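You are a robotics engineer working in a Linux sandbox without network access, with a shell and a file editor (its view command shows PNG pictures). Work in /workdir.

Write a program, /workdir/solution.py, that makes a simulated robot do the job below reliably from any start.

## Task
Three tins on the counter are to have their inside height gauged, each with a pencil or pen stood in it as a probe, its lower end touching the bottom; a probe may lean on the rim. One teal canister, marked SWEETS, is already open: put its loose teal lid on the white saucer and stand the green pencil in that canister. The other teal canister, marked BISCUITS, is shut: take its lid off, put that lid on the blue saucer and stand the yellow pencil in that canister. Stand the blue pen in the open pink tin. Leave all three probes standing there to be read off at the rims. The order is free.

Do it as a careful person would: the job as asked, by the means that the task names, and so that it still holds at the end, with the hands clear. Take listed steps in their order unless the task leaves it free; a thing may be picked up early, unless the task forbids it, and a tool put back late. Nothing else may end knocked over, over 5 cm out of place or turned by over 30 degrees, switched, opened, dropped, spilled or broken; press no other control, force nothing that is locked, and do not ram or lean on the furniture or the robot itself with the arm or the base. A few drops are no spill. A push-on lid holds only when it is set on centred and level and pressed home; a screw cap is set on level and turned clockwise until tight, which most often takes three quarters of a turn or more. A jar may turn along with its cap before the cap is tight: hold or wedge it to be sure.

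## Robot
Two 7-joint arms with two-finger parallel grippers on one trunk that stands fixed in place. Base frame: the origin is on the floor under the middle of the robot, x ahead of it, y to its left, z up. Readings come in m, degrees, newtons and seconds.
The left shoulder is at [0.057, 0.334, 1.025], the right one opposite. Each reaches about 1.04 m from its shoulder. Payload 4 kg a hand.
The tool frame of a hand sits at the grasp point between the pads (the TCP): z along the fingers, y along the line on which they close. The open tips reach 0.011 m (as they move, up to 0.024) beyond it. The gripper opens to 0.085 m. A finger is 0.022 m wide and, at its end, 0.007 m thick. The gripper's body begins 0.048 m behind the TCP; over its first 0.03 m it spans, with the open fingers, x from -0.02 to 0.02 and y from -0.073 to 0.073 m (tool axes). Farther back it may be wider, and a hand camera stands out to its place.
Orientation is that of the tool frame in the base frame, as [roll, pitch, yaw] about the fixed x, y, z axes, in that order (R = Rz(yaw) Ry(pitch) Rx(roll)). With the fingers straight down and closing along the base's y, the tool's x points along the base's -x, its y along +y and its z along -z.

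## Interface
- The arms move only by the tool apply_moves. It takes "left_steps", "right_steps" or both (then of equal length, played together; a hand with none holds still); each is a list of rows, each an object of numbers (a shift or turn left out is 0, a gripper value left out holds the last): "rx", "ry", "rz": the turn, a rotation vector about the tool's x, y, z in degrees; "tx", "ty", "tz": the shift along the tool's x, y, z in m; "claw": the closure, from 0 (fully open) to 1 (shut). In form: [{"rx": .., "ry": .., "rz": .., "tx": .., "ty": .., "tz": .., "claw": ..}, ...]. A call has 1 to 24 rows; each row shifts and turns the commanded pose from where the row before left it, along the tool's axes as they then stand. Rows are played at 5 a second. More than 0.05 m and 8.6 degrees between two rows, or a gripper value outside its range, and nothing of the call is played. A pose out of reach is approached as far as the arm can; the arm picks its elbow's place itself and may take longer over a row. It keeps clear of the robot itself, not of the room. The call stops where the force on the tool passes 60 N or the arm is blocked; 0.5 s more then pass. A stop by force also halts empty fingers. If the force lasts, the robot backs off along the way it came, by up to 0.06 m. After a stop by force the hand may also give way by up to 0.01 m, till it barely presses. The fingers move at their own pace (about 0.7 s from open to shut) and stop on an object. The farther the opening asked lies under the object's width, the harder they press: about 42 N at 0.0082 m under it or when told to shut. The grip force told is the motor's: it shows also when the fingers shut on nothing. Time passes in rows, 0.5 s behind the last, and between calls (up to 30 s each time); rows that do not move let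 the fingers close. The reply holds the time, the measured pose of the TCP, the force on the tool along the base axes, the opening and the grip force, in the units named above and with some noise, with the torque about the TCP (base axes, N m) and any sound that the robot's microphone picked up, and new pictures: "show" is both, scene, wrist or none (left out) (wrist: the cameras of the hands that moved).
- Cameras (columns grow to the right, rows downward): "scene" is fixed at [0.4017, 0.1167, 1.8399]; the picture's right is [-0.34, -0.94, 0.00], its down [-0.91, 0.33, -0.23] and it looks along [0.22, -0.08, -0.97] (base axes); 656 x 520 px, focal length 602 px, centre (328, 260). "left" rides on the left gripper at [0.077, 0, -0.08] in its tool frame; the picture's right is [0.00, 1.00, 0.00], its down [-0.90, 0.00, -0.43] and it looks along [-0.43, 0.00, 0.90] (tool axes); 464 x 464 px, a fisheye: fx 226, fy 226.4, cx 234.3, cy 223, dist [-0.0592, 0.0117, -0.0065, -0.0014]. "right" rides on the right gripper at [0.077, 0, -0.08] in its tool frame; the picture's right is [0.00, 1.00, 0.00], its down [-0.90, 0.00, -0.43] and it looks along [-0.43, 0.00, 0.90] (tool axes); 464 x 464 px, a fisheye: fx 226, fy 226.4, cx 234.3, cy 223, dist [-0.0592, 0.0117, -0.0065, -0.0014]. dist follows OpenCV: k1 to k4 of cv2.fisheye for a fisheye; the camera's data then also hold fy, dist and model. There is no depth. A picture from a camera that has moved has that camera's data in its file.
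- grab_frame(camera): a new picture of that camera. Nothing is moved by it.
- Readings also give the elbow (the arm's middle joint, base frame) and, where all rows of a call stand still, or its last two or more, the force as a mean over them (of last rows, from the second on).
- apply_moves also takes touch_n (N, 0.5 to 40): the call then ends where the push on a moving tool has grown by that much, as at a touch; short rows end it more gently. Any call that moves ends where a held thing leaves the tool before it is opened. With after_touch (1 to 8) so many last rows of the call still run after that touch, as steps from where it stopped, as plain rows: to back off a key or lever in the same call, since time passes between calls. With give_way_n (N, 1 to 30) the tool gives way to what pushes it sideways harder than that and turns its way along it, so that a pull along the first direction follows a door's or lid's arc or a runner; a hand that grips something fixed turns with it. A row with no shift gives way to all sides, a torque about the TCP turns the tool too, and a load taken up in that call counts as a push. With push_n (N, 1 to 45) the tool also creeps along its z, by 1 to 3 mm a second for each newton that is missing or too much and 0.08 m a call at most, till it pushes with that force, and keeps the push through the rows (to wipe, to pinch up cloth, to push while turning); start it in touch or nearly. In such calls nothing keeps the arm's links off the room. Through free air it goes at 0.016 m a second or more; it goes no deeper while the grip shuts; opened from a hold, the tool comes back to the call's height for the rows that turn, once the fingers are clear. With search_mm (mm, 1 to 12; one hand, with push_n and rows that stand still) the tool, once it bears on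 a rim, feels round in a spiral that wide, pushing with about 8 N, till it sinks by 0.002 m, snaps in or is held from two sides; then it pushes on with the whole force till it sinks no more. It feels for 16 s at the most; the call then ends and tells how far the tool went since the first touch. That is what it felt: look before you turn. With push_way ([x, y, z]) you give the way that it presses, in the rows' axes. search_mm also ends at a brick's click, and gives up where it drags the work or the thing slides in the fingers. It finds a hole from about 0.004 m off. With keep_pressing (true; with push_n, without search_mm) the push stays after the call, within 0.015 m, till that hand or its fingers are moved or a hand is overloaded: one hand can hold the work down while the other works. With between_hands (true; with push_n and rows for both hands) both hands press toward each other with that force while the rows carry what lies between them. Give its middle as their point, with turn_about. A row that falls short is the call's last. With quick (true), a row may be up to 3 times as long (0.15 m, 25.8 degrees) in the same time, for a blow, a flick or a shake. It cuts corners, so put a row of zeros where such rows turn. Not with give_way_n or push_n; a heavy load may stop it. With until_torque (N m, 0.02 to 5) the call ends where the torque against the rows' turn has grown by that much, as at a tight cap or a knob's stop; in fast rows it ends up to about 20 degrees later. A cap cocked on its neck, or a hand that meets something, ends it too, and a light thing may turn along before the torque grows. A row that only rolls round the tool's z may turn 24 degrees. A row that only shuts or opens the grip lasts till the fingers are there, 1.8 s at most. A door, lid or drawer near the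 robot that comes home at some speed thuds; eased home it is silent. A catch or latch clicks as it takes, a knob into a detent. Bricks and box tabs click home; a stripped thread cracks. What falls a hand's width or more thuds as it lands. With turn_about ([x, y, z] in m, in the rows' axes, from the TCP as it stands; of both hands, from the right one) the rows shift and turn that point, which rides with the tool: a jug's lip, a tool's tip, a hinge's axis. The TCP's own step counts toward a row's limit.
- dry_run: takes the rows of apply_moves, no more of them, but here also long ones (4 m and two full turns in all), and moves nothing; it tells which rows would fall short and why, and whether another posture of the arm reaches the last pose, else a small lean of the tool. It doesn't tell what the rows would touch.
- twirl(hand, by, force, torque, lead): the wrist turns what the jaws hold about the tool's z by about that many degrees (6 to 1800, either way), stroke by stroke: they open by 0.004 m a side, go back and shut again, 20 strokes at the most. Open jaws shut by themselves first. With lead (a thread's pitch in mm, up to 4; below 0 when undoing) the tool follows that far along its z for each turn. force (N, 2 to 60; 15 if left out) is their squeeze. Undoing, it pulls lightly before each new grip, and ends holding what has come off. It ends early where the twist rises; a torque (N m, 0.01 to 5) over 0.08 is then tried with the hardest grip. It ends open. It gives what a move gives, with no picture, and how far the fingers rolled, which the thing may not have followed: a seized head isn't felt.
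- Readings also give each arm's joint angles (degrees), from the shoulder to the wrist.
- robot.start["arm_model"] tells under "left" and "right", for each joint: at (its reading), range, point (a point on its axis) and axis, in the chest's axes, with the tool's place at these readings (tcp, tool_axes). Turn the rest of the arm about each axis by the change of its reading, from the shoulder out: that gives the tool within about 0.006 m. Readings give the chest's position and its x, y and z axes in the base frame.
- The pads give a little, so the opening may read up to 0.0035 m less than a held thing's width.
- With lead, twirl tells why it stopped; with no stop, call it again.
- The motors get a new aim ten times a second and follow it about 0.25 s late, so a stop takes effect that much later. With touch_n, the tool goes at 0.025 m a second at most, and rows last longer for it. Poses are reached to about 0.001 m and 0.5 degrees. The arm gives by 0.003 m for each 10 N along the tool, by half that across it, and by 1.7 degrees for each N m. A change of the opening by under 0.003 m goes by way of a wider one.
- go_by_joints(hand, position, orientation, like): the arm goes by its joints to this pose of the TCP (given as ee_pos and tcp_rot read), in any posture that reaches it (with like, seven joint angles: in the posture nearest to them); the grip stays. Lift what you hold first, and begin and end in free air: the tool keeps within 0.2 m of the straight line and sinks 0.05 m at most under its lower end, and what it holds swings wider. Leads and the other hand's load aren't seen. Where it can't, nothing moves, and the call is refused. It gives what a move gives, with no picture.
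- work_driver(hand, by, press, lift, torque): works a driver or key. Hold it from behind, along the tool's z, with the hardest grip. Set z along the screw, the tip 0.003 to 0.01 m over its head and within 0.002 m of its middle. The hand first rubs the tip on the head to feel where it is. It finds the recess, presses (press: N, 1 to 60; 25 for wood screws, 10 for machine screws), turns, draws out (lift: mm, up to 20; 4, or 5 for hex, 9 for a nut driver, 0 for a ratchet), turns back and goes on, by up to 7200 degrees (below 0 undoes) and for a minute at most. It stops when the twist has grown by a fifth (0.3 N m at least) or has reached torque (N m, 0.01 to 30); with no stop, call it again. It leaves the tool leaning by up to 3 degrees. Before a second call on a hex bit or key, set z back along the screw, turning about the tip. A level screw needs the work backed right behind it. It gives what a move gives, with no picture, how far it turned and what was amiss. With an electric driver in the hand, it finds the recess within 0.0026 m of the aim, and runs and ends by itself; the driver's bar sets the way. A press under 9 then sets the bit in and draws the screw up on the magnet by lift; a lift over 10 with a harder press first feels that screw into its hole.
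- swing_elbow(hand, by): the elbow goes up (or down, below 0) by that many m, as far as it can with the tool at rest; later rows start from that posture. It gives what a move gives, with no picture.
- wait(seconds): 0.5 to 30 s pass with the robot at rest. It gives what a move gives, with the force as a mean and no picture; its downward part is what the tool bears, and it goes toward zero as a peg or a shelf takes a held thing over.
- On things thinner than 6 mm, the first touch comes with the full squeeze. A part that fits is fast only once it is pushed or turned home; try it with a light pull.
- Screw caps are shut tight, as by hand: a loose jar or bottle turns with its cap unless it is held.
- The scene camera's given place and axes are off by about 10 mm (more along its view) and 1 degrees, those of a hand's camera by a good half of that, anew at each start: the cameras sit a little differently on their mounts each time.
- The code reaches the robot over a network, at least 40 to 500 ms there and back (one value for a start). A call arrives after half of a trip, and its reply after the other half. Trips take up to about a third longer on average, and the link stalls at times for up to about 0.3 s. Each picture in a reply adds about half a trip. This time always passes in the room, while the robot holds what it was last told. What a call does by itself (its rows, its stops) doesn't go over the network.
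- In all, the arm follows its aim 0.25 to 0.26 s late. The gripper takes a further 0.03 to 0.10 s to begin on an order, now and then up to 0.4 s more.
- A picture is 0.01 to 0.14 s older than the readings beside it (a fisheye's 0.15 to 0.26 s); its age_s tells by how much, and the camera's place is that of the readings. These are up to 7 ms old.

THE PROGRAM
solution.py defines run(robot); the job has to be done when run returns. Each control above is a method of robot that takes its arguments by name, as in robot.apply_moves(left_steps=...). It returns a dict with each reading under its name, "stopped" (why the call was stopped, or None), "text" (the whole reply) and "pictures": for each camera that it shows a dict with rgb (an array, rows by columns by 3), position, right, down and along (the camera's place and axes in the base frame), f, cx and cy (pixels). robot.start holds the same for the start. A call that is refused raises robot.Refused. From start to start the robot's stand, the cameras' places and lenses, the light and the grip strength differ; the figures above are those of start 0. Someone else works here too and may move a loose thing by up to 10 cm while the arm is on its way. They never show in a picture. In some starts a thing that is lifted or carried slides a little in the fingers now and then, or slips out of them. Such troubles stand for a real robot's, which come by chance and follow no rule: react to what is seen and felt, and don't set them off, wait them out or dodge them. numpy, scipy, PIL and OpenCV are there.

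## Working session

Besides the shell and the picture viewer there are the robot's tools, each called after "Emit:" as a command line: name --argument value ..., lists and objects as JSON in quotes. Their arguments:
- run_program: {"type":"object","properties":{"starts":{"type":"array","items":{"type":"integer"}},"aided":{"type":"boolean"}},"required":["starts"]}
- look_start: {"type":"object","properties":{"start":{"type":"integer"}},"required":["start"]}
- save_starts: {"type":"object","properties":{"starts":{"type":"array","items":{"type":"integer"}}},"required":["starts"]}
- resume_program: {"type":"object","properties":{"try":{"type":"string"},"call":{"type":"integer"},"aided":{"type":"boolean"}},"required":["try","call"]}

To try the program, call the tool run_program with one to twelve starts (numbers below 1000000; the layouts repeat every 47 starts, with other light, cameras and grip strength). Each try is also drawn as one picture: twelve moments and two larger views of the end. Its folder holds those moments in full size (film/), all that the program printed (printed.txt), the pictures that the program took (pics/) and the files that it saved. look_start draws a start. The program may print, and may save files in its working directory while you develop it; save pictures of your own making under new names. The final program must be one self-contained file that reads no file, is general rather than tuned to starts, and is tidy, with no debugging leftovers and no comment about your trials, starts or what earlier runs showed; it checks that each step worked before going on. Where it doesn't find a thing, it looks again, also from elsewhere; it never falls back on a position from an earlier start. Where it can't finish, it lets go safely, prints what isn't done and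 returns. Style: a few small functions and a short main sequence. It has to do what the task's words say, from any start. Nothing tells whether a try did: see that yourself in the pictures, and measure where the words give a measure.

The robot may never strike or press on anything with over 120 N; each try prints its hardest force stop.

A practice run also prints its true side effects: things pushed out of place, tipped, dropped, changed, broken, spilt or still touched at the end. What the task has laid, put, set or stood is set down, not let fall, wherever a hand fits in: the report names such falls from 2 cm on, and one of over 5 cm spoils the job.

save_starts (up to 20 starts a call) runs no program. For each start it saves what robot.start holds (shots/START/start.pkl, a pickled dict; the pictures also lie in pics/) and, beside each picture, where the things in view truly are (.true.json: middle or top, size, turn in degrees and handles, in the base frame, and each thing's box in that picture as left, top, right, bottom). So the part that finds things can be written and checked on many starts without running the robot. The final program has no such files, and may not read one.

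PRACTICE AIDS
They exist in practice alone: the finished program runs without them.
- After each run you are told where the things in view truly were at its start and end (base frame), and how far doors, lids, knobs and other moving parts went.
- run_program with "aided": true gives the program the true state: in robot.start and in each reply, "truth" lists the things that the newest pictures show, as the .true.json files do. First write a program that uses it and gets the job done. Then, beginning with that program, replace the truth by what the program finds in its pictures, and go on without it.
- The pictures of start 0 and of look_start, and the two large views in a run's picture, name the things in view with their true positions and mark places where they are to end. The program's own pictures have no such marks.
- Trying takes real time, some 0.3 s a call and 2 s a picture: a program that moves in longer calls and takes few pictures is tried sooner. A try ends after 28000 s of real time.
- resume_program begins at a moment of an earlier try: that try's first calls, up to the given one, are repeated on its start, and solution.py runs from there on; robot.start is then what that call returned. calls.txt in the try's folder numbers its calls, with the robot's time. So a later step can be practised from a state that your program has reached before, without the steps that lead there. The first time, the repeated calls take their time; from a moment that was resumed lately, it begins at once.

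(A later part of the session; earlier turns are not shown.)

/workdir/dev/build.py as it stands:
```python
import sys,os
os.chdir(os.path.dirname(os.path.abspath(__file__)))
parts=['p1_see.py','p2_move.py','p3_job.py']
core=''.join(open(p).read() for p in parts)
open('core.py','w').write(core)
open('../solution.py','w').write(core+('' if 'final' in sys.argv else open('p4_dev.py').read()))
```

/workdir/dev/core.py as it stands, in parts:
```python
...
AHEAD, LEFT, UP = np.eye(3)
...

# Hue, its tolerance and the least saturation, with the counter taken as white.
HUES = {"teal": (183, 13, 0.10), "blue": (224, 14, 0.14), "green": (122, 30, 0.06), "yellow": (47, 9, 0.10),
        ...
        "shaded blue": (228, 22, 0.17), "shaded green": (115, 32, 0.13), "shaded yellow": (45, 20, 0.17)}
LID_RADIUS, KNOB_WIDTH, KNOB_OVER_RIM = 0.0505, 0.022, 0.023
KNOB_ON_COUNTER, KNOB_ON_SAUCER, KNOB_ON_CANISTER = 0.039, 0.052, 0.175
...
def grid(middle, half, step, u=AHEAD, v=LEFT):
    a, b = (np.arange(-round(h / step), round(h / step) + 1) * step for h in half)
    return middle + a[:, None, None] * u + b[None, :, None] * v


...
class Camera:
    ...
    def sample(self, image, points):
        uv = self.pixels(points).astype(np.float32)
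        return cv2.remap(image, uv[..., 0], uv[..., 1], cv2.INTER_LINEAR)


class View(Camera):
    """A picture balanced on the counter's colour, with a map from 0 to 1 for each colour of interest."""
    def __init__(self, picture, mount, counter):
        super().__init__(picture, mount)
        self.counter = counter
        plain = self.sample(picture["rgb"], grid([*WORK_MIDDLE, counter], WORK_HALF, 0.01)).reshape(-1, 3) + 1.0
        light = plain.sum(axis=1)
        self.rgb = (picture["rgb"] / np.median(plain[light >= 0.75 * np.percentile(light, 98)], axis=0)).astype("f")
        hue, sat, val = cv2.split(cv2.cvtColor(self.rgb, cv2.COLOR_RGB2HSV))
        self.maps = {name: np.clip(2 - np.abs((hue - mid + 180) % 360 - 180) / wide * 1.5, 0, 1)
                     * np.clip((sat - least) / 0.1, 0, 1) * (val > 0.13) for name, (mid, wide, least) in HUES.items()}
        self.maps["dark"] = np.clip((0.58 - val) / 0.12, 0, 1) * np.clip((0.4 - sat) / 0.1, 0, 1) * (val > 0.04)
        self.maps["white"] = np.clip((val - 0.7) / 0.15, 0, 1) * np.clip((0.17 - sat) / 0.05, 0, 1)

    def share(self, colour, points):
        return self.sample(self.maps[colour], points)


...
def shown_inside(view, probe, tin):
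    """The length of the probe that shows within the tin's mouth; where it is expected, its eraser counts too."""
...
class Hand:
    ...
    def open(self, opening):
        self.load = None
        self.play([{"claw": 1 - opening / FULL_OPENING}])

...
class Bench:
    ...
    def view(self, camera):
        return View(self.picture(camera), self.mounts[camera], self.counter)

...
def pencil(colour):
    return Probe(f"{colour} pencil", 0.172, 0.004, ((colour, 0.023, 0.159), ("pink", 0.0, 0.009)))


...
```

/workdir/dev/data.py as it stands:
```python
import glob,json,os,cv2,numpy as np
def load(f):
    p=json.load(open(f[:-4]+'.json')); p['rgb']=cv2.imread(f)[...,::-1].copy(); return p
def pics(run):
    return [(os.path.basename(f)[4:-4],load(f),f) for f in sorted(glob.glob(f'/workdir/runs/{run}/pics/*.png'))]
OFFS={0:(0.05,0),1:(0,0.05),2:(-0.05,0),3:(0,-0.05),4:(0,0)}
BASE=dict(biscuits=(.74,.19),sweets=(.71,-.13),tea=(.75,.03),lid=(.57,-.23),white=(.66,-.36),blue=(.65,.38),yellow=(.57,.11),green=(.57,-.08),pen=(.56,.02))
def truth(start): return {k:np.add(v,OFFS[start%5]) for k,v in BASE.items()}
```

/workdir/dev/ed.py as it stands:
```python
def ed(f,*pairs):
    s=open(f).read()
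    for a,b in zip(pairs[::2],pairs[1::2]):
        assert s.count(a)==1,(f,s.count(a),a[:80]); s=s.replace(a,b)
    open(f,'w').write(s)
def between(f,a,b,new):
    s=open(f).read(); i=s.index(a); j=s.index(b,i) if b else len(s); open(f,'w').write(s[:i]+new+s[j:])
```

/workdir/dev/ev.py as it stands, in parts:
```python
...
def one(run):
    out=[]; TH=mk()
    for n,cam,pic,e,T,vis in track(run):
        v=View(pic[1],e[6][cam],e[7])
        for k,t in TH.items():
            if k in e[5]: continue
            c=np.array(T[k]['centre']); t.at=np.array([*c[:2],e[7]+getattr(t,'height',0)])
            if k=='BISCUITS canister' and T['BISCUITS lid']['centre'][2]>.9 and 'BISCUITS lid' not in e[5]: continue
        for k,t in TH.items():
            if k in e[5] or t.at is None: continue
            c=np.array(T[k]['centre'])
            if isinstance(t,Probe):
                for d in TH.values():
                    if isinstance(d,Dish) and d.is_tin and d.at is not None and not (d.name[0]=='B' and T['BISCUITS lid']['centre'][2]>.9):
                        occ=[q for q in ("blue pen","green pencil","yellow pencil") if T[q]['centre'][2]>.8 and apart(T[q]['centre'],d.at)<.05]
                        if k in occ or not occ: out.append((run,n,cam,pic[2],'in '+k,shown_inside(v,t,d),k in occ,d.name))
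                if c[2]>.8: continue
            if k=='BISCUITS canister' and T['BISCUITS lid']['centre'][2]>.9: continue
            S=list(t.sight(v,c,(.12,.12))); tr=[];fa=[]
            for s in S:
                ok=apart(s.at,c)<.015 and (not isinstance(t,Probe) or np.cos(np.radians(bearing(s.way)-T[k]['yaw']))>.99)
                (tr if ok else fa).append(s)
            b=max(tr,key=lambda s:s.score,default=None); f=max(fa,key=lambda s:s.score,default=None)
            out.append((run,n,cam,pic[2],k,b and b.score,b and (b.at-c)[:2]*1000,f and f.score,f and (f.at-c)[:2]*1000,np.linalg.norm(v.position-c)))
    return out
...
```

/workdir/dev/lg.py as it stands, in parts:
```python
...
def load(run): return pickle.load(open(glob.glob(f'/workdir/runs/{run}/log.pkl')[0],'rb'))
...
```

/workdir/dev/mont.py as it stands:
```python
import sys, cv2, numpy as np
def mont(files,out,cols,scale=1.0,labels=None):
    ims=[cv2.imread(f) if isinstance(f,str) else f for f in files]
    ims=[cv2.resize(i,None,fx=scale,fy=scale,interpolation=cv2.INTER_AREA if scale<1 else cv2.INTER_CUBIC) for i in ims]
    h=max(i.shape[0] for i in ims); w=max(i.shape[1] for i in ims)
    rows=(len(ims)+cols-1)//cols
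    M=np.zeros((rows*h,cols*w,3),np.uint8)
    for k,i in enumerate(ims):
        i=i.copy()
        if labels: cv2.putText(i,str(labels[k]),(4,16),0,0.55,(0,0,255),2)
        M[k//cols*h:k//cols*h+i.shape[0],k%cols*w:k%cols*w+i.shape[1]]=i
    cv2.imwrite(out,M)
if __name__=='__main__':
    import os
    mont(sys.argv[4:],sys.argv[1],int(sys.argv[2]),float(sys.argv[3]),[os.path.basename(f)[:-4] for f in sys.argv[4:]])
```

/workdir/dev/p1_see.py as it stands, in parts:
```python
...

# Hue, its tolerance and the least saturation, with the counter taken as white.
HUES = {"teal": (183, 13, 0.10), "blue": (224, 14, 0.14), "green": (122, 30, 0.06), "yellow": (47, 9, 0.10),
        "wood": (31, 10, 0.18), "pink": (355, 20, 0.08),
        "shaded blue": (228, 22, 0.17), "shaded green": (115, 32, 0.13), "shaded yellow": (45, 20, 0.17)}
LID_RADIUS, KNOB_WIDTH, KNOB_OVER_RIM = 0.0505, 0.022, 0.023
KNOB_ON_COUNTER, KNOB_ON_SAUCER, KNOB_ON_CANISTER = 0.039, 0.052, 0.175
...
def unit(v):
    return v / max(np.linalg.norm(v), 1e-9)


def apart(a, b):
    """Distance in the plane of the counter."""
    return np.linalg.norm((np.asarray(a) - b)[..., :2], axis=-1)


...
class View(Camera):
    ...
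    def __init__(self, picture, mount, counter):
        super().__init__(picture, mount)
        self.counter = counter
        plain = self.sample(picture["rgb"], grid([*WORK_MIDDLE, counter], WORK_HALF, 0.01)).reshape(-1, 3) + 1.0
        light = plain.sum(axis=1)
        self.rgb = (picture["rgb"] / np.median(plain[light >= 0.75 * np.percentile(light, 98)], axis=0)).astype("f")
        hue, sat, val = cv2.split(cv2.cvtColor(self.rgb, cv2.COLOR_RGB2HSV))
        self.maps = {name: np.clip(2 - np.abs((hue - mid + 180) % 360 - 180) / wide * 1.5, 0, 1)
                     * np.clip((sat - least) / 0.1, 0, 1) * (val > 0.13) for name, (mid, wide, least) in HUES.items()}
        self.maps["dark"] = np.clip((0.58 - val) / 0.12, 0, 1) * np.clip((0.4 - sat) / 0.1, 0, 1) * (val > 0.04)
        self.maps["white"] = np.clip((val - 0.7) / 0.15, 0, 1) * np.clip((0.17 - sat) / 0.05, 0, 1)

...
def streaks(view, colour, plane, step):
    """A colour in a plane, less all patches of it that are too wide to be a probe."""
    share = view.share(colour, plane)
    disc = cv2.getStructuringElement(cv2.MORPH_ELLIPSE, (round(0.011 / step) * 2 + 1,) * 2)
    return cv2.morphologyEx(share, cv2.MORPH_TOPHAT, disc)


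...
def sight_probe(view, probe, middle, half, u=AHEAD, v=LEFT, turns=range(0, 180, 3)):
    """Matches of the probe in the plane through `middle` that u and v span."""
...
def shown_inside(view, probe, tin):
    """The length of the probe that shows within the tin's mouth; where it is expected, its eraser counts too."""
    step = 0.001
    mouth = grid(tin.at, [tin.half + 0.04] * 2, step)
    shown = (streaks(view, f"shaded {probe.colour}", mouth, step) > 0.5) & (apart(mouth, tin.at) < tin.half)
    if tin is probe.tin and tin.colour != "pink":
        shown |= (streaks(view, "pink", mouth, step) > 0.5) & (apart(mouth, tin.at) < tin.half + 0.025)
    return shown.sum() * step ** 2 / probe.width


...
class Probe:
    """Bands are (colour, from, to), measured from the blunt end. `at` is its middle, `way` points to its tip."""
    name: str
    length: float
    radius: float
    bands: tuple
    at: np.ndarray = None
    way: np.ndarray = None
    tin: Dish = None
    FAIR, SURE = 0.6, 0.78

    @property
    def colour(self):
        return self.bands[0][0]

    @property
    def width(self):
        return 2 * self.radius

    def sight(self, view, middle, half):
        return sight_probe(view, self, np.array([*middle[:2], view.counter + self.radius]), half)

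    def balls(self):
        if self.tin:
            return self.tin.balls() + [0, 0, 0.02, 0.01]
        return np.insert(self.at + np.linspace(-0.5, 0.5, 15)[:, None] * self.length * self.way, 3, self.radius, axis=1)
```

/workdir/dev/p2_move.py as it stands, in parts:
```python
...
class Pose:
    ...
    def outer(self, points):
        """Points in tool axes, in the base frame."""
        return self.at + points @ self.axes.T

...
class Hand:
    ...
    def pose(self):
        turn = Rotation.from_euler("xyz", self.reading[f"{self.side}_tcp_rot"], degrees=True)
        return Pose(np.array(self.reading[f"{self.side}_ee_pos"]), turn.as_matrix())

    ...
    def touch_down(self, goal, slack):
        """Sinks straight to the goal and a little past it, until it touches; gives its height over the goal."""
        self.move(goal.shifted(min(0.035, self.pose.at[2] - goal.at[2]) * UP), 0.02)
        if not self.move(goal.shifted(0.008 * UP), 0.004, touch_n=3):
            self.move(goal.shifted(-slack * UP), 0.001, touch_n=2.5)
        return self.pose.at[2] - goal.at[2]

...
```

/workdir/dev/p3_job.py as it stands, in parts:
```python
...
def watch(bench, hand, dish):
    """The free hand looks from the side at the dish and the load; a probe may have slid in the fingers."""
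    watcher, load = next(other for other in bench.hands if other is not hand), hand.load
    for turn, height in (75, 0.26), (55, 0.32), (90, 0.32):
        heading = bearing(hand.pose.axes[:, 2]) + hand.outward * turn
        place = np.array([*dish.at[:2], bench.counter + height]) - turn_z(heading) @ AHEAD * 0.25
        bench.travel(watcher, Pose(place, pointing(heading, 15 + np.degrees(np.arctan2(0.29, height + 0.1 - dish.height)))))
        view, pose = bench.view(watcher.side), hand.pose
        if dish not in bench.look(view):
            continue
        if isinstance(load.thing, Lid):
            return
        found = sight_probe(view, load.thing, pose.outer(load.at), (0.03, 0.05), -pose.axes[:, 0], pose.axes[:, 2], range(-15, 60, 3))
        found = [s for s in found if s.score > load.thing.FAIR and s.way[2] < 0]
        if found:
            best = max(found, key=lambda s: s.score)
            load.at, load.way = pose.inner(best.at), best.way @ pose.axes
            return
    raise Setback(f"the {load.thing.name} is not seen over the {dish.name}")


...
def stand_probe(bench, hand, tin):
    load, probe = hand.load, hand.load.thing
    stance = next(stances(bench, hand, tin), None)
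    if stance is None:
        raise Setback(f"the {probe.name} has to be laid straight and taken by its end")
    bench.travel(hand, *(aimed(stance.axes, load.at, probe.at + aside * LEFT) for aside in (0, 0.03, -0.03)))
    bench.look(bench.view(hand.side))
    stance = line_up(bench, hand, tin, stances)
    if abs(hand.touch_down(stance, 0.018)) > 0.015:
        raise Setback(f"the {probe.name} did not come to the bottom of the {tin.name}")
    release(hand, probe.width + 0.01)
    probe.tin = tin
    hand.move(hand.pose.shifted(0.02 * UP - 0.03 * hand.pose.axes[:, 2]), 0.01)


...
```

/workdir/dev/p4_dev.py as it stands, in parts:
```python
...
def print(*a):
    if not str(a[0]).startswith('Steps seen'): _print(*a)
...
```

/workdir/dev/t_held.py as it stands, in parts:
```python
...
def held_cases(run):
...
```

```bash
cd /workdir/dev; python3 - <<'E'
from ed import *
between('p1_see.py','# Hue, its tolerance','LID_RADIUS','''# Hue, its tolerance and the least chroma, with the counter taken as white.
HUES = {"teal": (183, 13, 0.05), "blue": (224, 14, 0.09), "green": (122, 30, 0.04), "yellow": (47, 9, 0.10),
        "wood": (31, 10, 0.12), "pink": (355, 20, 0.06),
        "shaded blue": (228, 22, 0.06), "shaded green": (115, 32, 0.04), "shaded yellow": (45, 20, 0.08)}
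''')
ed('p1_see.py','''                     * np.clip((sat - least) / 0.1, 0, 1) * (val > 0.13) for name''','''                     * np.clip(sat * val / least - 1, 0, 1) for name''')
ed('ev.py','''if k in occ or not occ: out.append((run,n,cam,pic[2],'in '+k,shown_inside(v,t,d),k in occ,d.name))''','''t.tin=d if (k.split()[0],d.name[0]) in (('blue','p'),('green','S'),('yellow','B')) else None
                        if k in occ or not occ: out.append((run,n,cam,pic[2],'in '+k,shown_inside(v,t,d),k in occ,d.name))
                        t.tin=None''')
E
cp core_v3.py core.py; python3 ev.py '015*' | grep -A2 -E "pen|pencil" | grep -E "  in"; python3 build.py;  python3 ev.py '015*'
```

```text
   in scene [ 7.4  10.59 17.5  45.17] false [0. 0. 0. 0. 0. 0.]
   in hand [ 0.    0.   47.55 70.26] false [0.  0.  0.2 0.2 0.3 2.1]
   in scene [ 4.    5.5  12.   49.44] false [0.  0.  0.  0.1 0.1 0.2]
   in hand [ 0.    0.    0.   63.85] false [ 85.6  88.6  92.5  99.7 105.1 108.5]
   in scene [ 6.75 25.25 43.44 81.99] false [0.5 0.6 0.6 0.9 0.9 1. ]
   in hand [57.75 57.75 57.75 57.75] false [ 93.2  99.7 106.5 118.8 124.2 129.2]
white saucer      scene n=88 seen 1.00 sure 1.00 true [0.69 0.72 0.82] err [1.5  3.   3.35] false []
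white saucer      hand  n=201 seen 0.56 sure 0.28 true [0.   0.   0.35] err [ 2.12  9.12 12.09] false [0.31 0.32 0.4  0.48]
blue saucer       scene n=88 seen 1.00 sure 1.00 true [0.87 0.91 0.93] err [1.5  2.12 3.35] false []
blue saucer       hand  n=201 seen 0.67 sure 0.49 true [0.   0.   0.51] err [1.81 3.35 6.36] false []
SWEETS canister   scene n=88 seen 1.00 sure 1.00 true [0.56 0.66 0.77] err [1.5  2.12 3.  ] false []
SWEETS canister   hand  n=201 seen 0.61 sure 0.58 true [0.   0.   0.57] err [ 1.5   3.   11.72] false [0.25 0.25 0.26 0.26]
BISCUITS canister scene n=64 seen 1.00 sure 1.00 true [0.66 0.72 0.75] err [1.5  2.12 3.  ] false []
BISCUITS canister hand  n=163 seen 0.60 sure 0.30 true [0.   0.   0.39] err [2.12 6.24 9.6 ] false [0.23 0.24 0.25 0.28]
pink tin          scene n=88 seen 1.00 sure 0.84 true [0.37 0.41 0.72] err [1.5  3.35 3.35] false []
pink tin          hand  n=201 seen 0.58 sure 0.56 true [0.  0.  0.7] err [ 1.5   2.12 12.73] false [0.4  0.4  0.41 0.42]
SWEETS lid        scene n=88 seen 1.00 sure 1.00 true [0.81 0.88 0.98] err [ 3.29  7.49 10.92] false []
SWEETS lid        hand  n=189 seen 0.13 sure 0.12 true [0. 0. 0.] err [ 2.33 14.61 14.96] false [0.64 0.66 0.67 0.67]
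BISCUITS lid      scene n=88 seen 1.00 sure 1.00 true [0.55 0.61 0.79] err [4.44 7.71 7.93] false []
BISCUITS lid      hand  n=189 seen 0.16 sure 0.16 true [0. 0. 0.] err [ 9.24 14.09 14.74] false [0.48 0.58 0.65 0.66]
blue pen          scene n=54 seen 1.00 sure 1.00 true [0.89 0.93 0.96] err [1.6  2.02 3.08] false []
blue pen          hand  n=89 seen 0.57 sure 0.54 true [0.   0.   0.91] err [3.93 5.93 7.85] false [0.59 0.62 0.65 0.71]
   in scene [19.   28.58 38.35 73.43] false [52.2 52.3 52.7 54.7 55.7 59.2]
   in hand [ 0.    0.   44.55 61.75] false [29.5 46.2 56.7 65.3 75.3 89.9]
green pencil      scene n=62 seen 0.94 sure 0.74 true [0.   0.64 0.97] err [0.91 1.88 2.78] false [0.82 0.82 0.83 0.85]
green pencil      hand  n=135 seen 0.72 sure 0.53 true [0.   0.   0.82] err [1.52 6.58 9.82] false [0.29 0.67]
   in scene [ 4.25  5.56  9.5  34.75] false [0. 0. 0. 0. 0. 0.]
   in hand [ 0.    0.    0.   49.41] false [83.9 84.6 85.  90.  93.5 95.5]
yellow pencil     scene n=76 seen 0.84 sure 0.84 true [0.55 0.56 0.97] err [0.95 1.94 2.5 ] false []
yellow pencil     hand  n=176 seen 0.83 sure 0.79 true [0.   0.   0.95] err [ 2.11  7.3  13.28] false [0.23 0.33]
   in scene [ 7.12 16.54 30.75 63.35] false [0. 0. 0. 0. 0. 0.]
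   in hand [42.88 42.88 42.88 42.88] false [75.  76.8 78.7 80.  80.5 83.1]
```

```bash
cd /workdir/dev; cat > t_false.py <<'E'
import pickle,cv2,numpy as np,data,collections
from core import *
from mont import mont
R=pickle.load(open('ev.pkl','rb')); S={s['f']:s for s in pickle.load(open('set.pkl','rb'))}
KEY={"SWEETS canister":('sweets',.15),"BISCUITS canister":('biscuits',.15),"pink tin":('tea',.113)}
tiles=[];labs=[];seen=set()
def add(r,at,z,col,half=.09):
    s=S[r[3]]; v=View(data.load(r[3]),s['mount'],s['counter']); g=grid(np.array([*at[:2],v.counter+z]),(half,half),half/80,-AHEAD,-LEFT)
    im=np.uint8(np.clip(v.sample(v.rgb,g)*220,0,255))[...,::-1]; m=np.uint8(255*np.dstack([v.share(col,g),v.share(col,g),v.share('pink',g)]))
    tiles.append(np.vstack([im,m])); labs.append(r[0][9:]+' '+str(r[1])+r[2][0]+' '+col[-4:])
for r in sorted([r for r in R if r[4][:3]=='in ' and not r[6] and r[5]>.005],key=lambda r:-r[5]):
    k=(r[4],r[2]=='scene',r[7]); 
    if list(seen).count(k) or len(tiles)>=12: continue
    seen.add(k); T=data.truth(int(r[0].split('start')[1])%47); add(r,T[KEY[r[7]][0]],KEY[r[7]][1],'shaded '+r[4].split()[1])
print(collections.Counter((r[4],r[2]=='scene',r[7]) for r in R if r[4][:3]=='in ' and not r[6] and r[5]>.005))
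for k,key in (('green pencil','green'),('blue pen','pen')):
  for r in sorted([r for r in R if r[4]==k and r[7] and r[7]>(r[5] or 0)],key=lambda r:-r[7])[:2]:
    T=data.truth(int(r[0].split('start')[1])%47); print(r[:3],r[5:9]); add(r,T[key]+r[8]/1000,.004,k.split()[0],.12)
mont(tiles,'w.png',8,1,labs)
E
python3 t_false.py
```

```text
Counter({('in blue pen', True, 'BISCUITS canister'): 32, ('in yellow pencil', False, 'BISCUITS canister'): 30, ('in blue pen', True, 'SWEETS canister'): 21, ('in green pencil', False, 'SWEETS canister'): 20, ('in blue pen', False, 'SWEETS canister'): 9, ('in blue pen', True, 'pink tin'): 3, ('in yellow pencil', False, 'SWEETS canister'): 2, ('in blue pen', False, 'pink tin'): 1})
('015_start24', 181, 'scene') (None, None, np.float64(0.849670135489151), array([  2.17888882, 190.89158138]))
('015_start24', 54, 'scene') (None, None, np.float64(0.832209995271084), array([  2.16052694, 190.920389  ]))
('015_start25', 71, 'left') (None, None, np.float64(0.7084548704833965), array([ 162.24833856, -122.02405149]))
('015_start13', 71, 'left') (None, None, np.float64(0.6514500448600679), array([ 162.34335709, -126.66332136]))
```

View /workdir/dev/w.png

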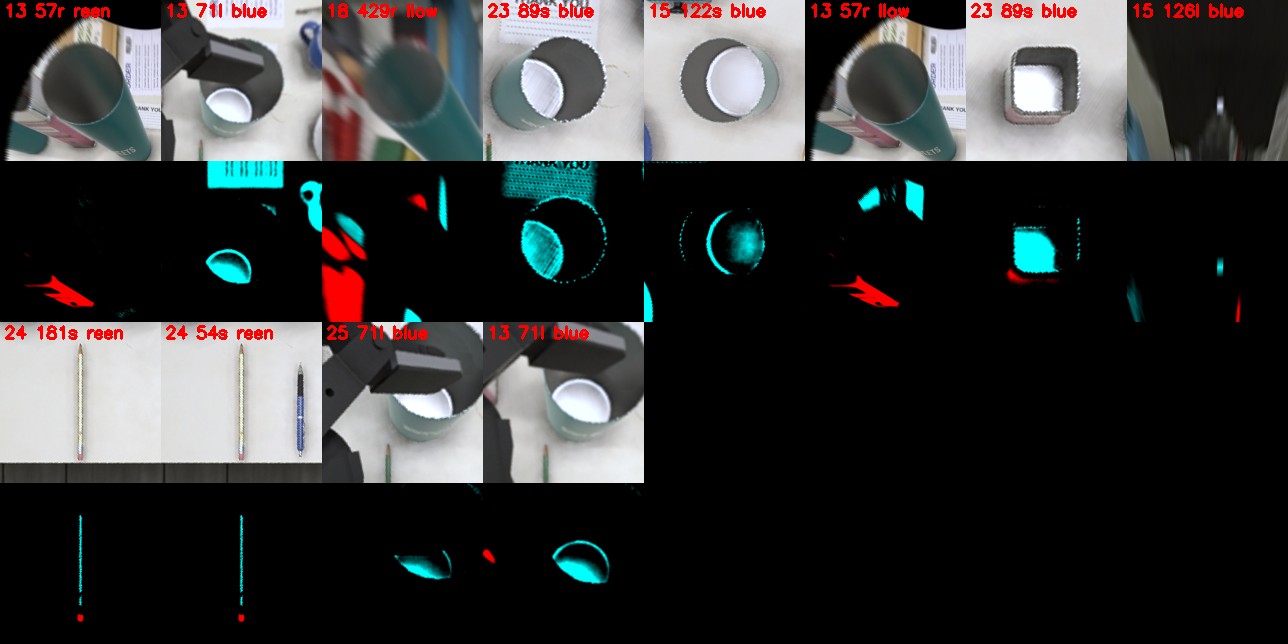

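```bash
cd /workdir/dev; python3 - <<'E'
from ed import *
between('p1_see.py','# Hue, its tolerance','LID_RADIUS','''# Hue, its tolerance and the least saturation, with the counter taken as white.
HUES = {"teal": (183, 13, 0.08), "blue": (224, 14, 0.15), "green": (122, 30, 0.08), "yellow": (47, 9, 0.14),
        "wood": (31, 10, 0.18), "pink": (355, 20, 0.08),
        "shaded blue": (228, 22, 0.17), "shaded green": (115, 32, 0.08), "shaded yellow": (45, 20, 0.17)}
''')
ed('p1_see.py','''                     * np.clip(sat * val / least - 1, 0, 1) for name''','''                     * np.clip((vivid - least) / 0.1, 0, 1) for name''',
'''        self.maps = {name:''','''        vivid = sat * np.minimum(val / 0.6, 1)
        self.maps = {name:''',
'''    if tin is probe.tin and tin.colour != "pink":''','''    if tin is probe.tin and tin.colour != "pink" and unit(view.position - tin.at)[2] > 0.8:''')
E
python3 build.py;  python3 ev.py '015*' '014*' '013*'
```

```text
white saucer      scene n=192 seen 1.00 sure 1.00 true [0.69 0.74 0.82] err [1.5  3.   3.35] false []
white saucer      hand  n=438 seen 0.59 sure 0.32 true [0.   0.   0.36] err [ 2.12  9.12 12.09] false [0.37 0.38 0.4  0.48]
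blue saucer       scene n=192 seen 1.00 sure 1.00 true [0.87 0.91 0.94] err [1.5  2.12 3.35] false []
blue saucer       hand  n=438 seen 0.67 sure 0.49 true [0.   0.   0.51] err [1.5  3.35 6.36] false []
SWEETS canister   scene n=192 seen 1.00 sure 1.00 true [0.54 0.65 0.77] err [1.5  2.12 3.  ] false []
SWEETS canister   hand  n=438 seen 0.61 sure 0.58 true [0.   0.   0.58] err [ 1.5   3.35 11.72] false [0.26 0.26 0.27 0.27]
BISCUITS canister scene n=140 seen 1.00 sure 1.00 true [0.66 0.72 0.76] err [1.5 3.  3. ] false []
BISCUITS canister hand  n=358 seen 0.60 sure 0.32 true [0.   0.   0.41] err [2.12 5.41 9.6 ] false [0.25 0.25 0.27 0.28]
pink tin          scene n=192 seen 1.00 sure 0.81 true [0.37 0.39 0.69] err [1.5  3.35 4.24] false []
pink tin          hand  n=438 seen 0.58 sure 0.55 true [0.   0.   0.69] err [ 1.5   2.12 13.5 ] false [0.4  0.41 0.42 0.43]
SWEETS lid        scene n=192 seen 1.00 sure 1.00 true [0.81 0.88 0.99] err [ 3.59  7.38 10.48] false []
SWEETS lid        hand  n=412 seen 0.18 sure 0.17 true [0. 0. 0.] err [11.15 14.6  14.99] false [0.6  0.61 0.62 0.65]
BISCUITS lid      scene n=192 seen 1.00 sure 1.00 true [0.6  0.66 0.91] err [4.11 7.2  7.68] false []
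BISCUITS lid      hand  n=412 seen 0.19 sure 0.19 true [0. 0. 0.] err [10.01 13.92 14.84] false [0.59 0.67 0.69 0.72]
blue pen          scene n=102 seen 1.00 sure 1.00 true [0.88 0.92 0.96] err [1.52 2.19 3.63] false []
blue pen          hand  n=180 seen 0.55 sure 0.53 true [0.   0.   0.91] err [3.38 6.2  7.56] false [0.16 0.17 0.42 0.45]
   in scene [ 0.1   5.27 10.15 29.11] false [0. 0. 0. 0. 0. 0.]
   in hand [ 0.    0.   26.55 49.32] false [0.3 0.8 1.  1.7 1.8 2.1]
green pencil      scene n=131 seen 0.90 sure 0.87 true [0.   0.61 0.97] err [1.   1.65 3.05] false []
green pencil      hand  n=280 seen 0.74 sure 0.57 true [0.   0.   0.89] err [1.59 6.44 9.38] false [0.3  0.53]
   in scene [ 4.    5.25  9.25 19.38] false [0. 0. 0. 0. 0. 0.]
   in hand [ 0.    0.    0.   18.85] false [24.5 27.8 30.6 33.9 40.2 42.2]
yellow pencil     scene n=166 seen 0.96 sure 0.92 true [0.56 0.9  0.97] err [1.05 1.98 3.45] false []
yellow pencil     hand  n=382 seen 0.81 sure 0.77 true [0.   0.   0.95] err [ 2.04  4.37 12.89] false [0.35 0.65 0.77]
   in scene [ 5.5  12.06 18.69 53.62] false [0. 0. 0. 0. 0. 0.]
   in hand [29.25 33.07 43.88 58.44] false [ 4.9  6.9  7.8  7.8 14.  16.9]
```

```bash
cd /workdir/dev; sed -i 's/"shaded blue": (228, 22, 0.17)/"shaded blue": (228, 22, 0.13)/' p1_see.py; python3 build.py; sed -i "s/k=(r\[4\],r\[2\]=='scene',r\[7\]); /k=(r[4],r[2],r[7],r[0]); /; s/for k,key in (('green pencil','green'),('blue pen','pen')):/for k,key in (('yellow pencil','yellow'),):/; s/len(tiles)>=12/len(tiles)>=14 or (r[4]=='in green pencil' and len(tiles)>=6)/" t_false.py; python3 t_false.py
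```

```text
Counter({('in green pencil', False, 'SWEETS canister'): 16, ('in yellow pencil', False, 'SWEETS canister'): 4, ('in yellow pencil', False, 'BISCUITS canister'): 1})
('013_start6', 209, 'right') (None, None, np.float64(0.767525400279455), array([28.5056084 , -0.86040726]))
('014_start15', 214, 'left') (None, None, np.float64(0.6483350073693898), array([46.43565091,  0.53432075]))
```

View /workdir/dev/w.png

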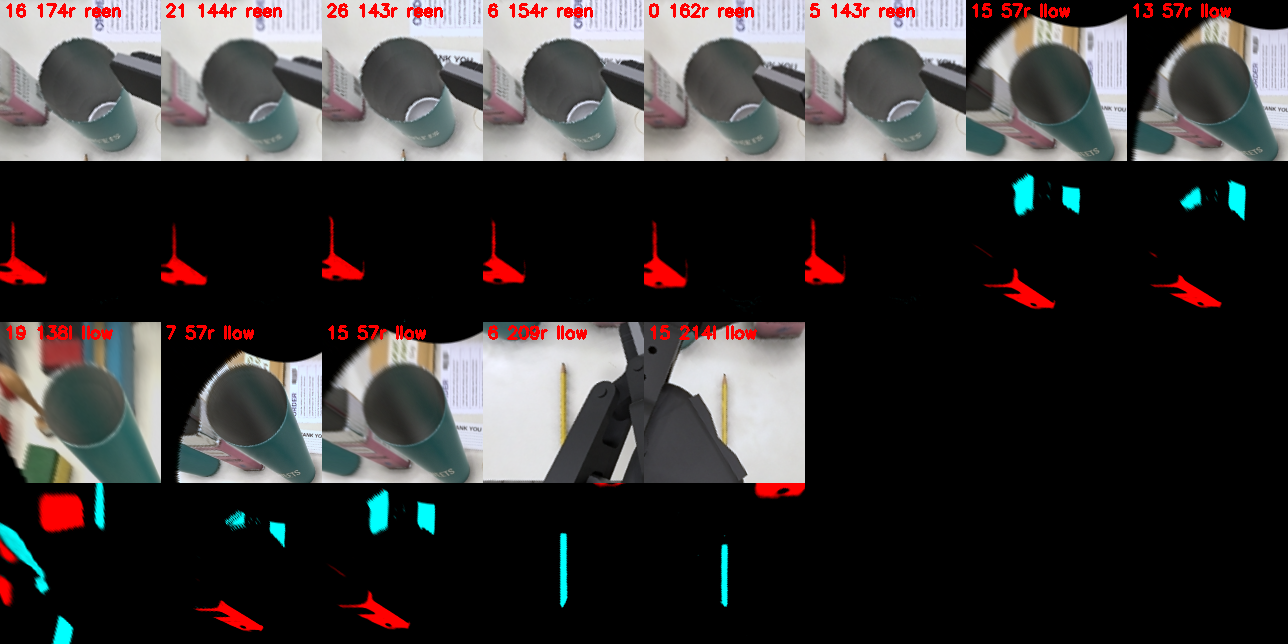

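```bash
cd /workdir/dev; python3 - <<'E'
from ed import *
between('p1_see.py','def shown_inside','# ---------------------------------------------------------------- the things','''def shown_inside(view, probe, tin):
    """The length of the probe that shows in the tin's mouth from above; where it is expected, its eraser counts too."""
    step = 0.001
    mouth = grid(tin.at, [tin.half + 0.04] * 2, step)
    shown = (streaks(view, f"shaded {probe.colour}", mouth, step) > 0.5) & (apart(mouth, tin.at) < tin.half)
    if tin is probe.tin and tin.colour != "pink":
        shown |= (streaks(view, "pink", mouth, step) > 0.5) & (apart(mouth, tin.at) < tin.half + 0.016)
    return shown.sum() * step ** 2 / probe.width * (unit(view.position - tin.at)[2] > 0.7)


''')
E
python3 build.py;  python3 ev.py '015*' '014*' '013*' | tail -12; cat > t_hs.py <<'E'
import sys,glob,os,numpy as np
from t_held import *
from multiprocessing import Pool
PEN=Probe("blue pen", 0.142, 0.005, (("blue", 0.008, 0.091), ("dark", 0.091, 0.124)))
def one(run):
    out=[]
    for c in held_cases(run):
        if not c['touch']: continue
        P=PEN if c['name']=='blue pen' else pencil(c['name'].split()[0]); pose=c['pose']; at=c['touch'][4][0]-c['d']
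        v=View(c['pic'],c['mount'],c['counter'])
        f=[s for s in sight_probe(v,P,pose.outer(at),(0.03,0.05),-pose.axes[:,0],pose.axes[:,2],range(-15,60,3)) if s.way[2]<0]
        T=[t for t in c['truth'] if t['name']==c['name'].split()[1] and t['centre'][2]>.9]
        if not T or not f: out.append((run,c['n'],c['name'],None)); continue
        s=max(f,key=lambda s:s.score); t=T[0]; foot=t['foot_top_z'][0]+.001
        out.append((run,c['n'],c['name'],s.score,(s.at[2]-t['centre'][2])*1000,(pose.outer(at)[2]-t['centre'][2])*1000,apart(s.at,t['centre'])*1000,apart(pose.outer(at),t['centre'])*1000,c['touch'][2]*1000))
    return out
if __name__=='__main__':
    runs=[os.path.basename(p) for g in sys.argv[1:] for p in sorted(glob.glob('../runs/'+g))]
    with Pool(2) as p: R=sum(p.map(one,runs),[])
    print([r for r in R if r[3] is None])
    for k in ('blue pen','green pencil','yellow pencil'):
        X=np.array([r[3:] for r in R if r[2]==k and r[3]])
        print(k,len(X),*[n+str(np.round(np.percentile(X[:,i],[0,10,50,90,100]),2 if i==0 else 1).tolist()) for i,n in enumerate(['score',' dz_watch',' dz_pick',' xy_watch',' xy_pick'])])
E
python3 t_hs.py '013*' '014*' '015*'
```

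```text
blue pen          scene n=102 seen 1.00 sure 1.00 true [0.88 0.92 0.96] err [1.52 2.19 3.63] false []
blue pen          hand  n=180 seen 0.55 sure 0.53 true [0.   0.   0.91] err [3.38 6.2  7.56] false [0.16 0.17 0.42 0.45]
   in scene [ 2.7  9.  14.6 34.8] false [12.1 12.8 12.9 12.9 12.9 12.9]
   in hand [ 0.    0.    0.   50.82] false [ 1.   1.   2.8  5.2 15.4 17.3]
green pencil      scene n=131 seen 0.90 sure 0.87 true [0.   0.61 0.97] err [1.   1.65 3.05] false []
green pencil      hand  n=280 seen 0.74 sure 0.57 true [0.   0.   0.89] err [1.59 6.44 9.38] false [0.3  0.53]
   in scene [ 4.    5.25  9.25 19.38] false [0. 0. 0. 0. 0. 0.]
   in hand [ 0.    0.    0.   17.66] false [ 1.6  1.8  4.6  8.2  9.5 11.4]
yellow pencil     scene n=166 seen 0.96 sure 0.92 true [0.56 0.9  0.97] err [1.05 1.98 3.45] false []
yellow pencil     hand  n=382 seen 0.81 sure 0.77 true [0.   0.   0.95] err [ 2.04  4.37 12.89] false [0.35 0.65 0.77]
   in scene [ 5.5  12.06 18.69 53.62] false [0. 0. 0. 0. 0. 0.]
   in hand [29.25 33.07 43.88 58.26] false [0.  0.  0.  0.  0.1 0.2]
[]
blue pen 34 score[0.63, 0.66, 0.68, 0.71, 0.73]  dz_watch[-4.4, -3.7, -2.1, -0.7, -0.4]  dz_pick[-7.5, -6.7, -5.2, -3.4, -1.7]  xy_watch[0.2, 0.8, 1.6, 2.3, 3.1]  xy_pick[0.7, 1.0, 1.8, 3.2, 4.6]
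green pencil 26 score[0.87, 0.87, 0.91, 0.93, 0.93]  dz_watch[-2.0, -1.9, -1.2, 0.1, 1.3]  dz_pick[-3.4, -2.7, -1.1, -0.1, 1.8]  xy_watch[0.1, 0.3, 0.6, 1.6, 2.1]  xy_pick[0.2, 0.4, 1.2, 6.1, 8.6]
yellow pencil 26 score[0.91, 0.91, 0.92, 0.93, 0.94]  dz_watch[-5.2, -4.9, -3.5, -1.8, -1.1]  dz_pick[-3.8, -3.3, -1.9, -0.2, 0.6]  xy_watch[0.2, 0.3, 0.8, 1.6, 2.0]  xy_pick[0.4, 0.7, 1.3, 2.5, 3.4]
```

```bash
cd /workdir/dev; python3 - <<'E'
from ed import *
ed('p1_see.py','vivid = sat * np.minimum(val / 0.6, 1)','vivid = sat * np.minimum(val / 0.6, 1) * (val < 1.15)')
ed('p3_job.py','if s.score > load.thing.FAIR and s.way[2] < 0]','if s.score > load.thing.HALF_HIDDEN and s.way[2] < 0]',
'if abs(hand.touch_down(stance, 0.018)) > 0.015:','if abs(hand.touch_down(stance, 0.032)) > 0.028:')
ed('p1_see.py','FAIR, SURE = 0.6, 0.78','HALF_HIDDEN, FAIR, SURE = 0.45, 0.6, 0.78')
E
python3 build.py;  python3 ev.py '015*' '014*' '013*' | cut -c1-150
```

```text
white saucer      scene n=192 seen 1.00 sure 1.00 true [0.69 0.74 0.82] err [1.5  3.   3.35] false []
white saucer      hand  n=438 seen 0.59 sure 0.32 true [0.   0.   0.36] err [ 2.12  9.12 12.09] false [0.37 0.38 0.4  0.48]
blue saucer       scene n=192 seen 1.00 sure 1.00 true [0.87 0.91 0.94] err [1.5  2.12 3.35] false []
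blue saucer       hand  n=438 seen 0.67 sure 0.49 true [0.   0.   0.51] err [1.5  3.35 6.36] false []
SWEETS canister   scene n=192 seen 1.00 sure 1.00 true [0.54 0.65 0.77] err [1.5  2.12 3.  ] false []
SWEETS canister   hand  n=438 seen 0.61 sure 0.58 true [0.   0.   0.58] err [ 1.5   3.35 11.72] false [0.26 0.26 0.27 0.27]
BISCUITS canister scene n=140 seen 1.00 sure 1.00 true [0.66 0.72 0.76] err [1.5 3.  3. ] false []
BISCUITS canister hand  n=358 seen 0.60 sure 0.32 true [0.   0.   0.41] err [2.12 5.41 9.6 ] false [0.25 0.25 0.27 0.28]
pink tin          scene n=192 seen 1.00 sure 0.81 true [0.37 0.39 0.69] err [1.5  3.35 4.24] false []
pink tin          hand  n=438 seen 0.58 sure 0.55 true [0.   0.   0.69] err [ 1.5   2.12 13.5 ] false [0.4  0.41 0.42 0.43]
SWEETS lid        scene n=192 seen 1.00 sure 1.00 true [0.81 0.88 0.99] err [ 3.59  7.38 10.48] false []
SWEETS lid        hand  n=412 seen 0.18 sure 0.17 true [0. 0. 0.] err [11.15 14.6  14.99] false [0.6  0.61 0.63 0.65]
BISCUITS lid      scene n=192 seen 1.00 sure 1.00 true [0.6  0.66 0.91] err [4.11 7.2  7.68] false []
BISCUITS lid      hand  n=412 seen 0.19 sure 0.19 true [0. 0. 0.] err [10.01 13.92 14.84] false [0.59 0.67 0.69 0.72]
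blue pen          scene n=102 seen 1.00 sure 1.00 true [0.88 0.93 0.95] err [1.52 2.38 3.53] false []
blue pen          hand  n=180 seen 0.55 sure 0.53 true [0.   0.   0.91] err [3.38 6.2  7.56] false [0.42 0.45]
   in scene [ 2.2   8.46 13.7  33.6 ] false [0. 0. 0. 0. 0. 0.]
   in hand [ 0.   0.   0.  49.9] false [0.1 0.2 0.6 1.  1.  2.8]
green pencil      scene n=131 seen 0.90 sure 0.87 true [0.   0.61 0.97] err [1.   1.65 3.05] false []
green pencil      hand  n=280 seen 0.74 sure 0.57 true [0.   0.   0.89] err [1.59 6.44 9.38] false [0.3  0.53]
   in scene [ 4.    5.25  9.25 19.38] false [0. 0. 0. 0. 0. 0.]
   in hand [ 0.    0.    0.   17.66] false [ 1.6  1.8  4.6  8.2  9.5 11.4]
yellow pencil     scene n=166 seen 0.96 sure 0.92 true [0.56 0.9  0.97] err [1.05 1.98 3.45] false []
yellow pencil     hand  n=382 seen 0.81 sure 0.77 true [0.   0.   0.95] err [ 2.04  4.37 12.89] false [0.35 0.65 0.77]
   in scene [ 5.5  12.06 18.69 53.62] false [0. 0. 0. 0. 0. 0.]
   in hand [29.25 33.07 43.88 58.26] false [0.  0.  0.  0.  0.1 0.2]
```

```bash
cd /workdir/dev; cp core.py core_v4.py
```

```text
(no output)
```

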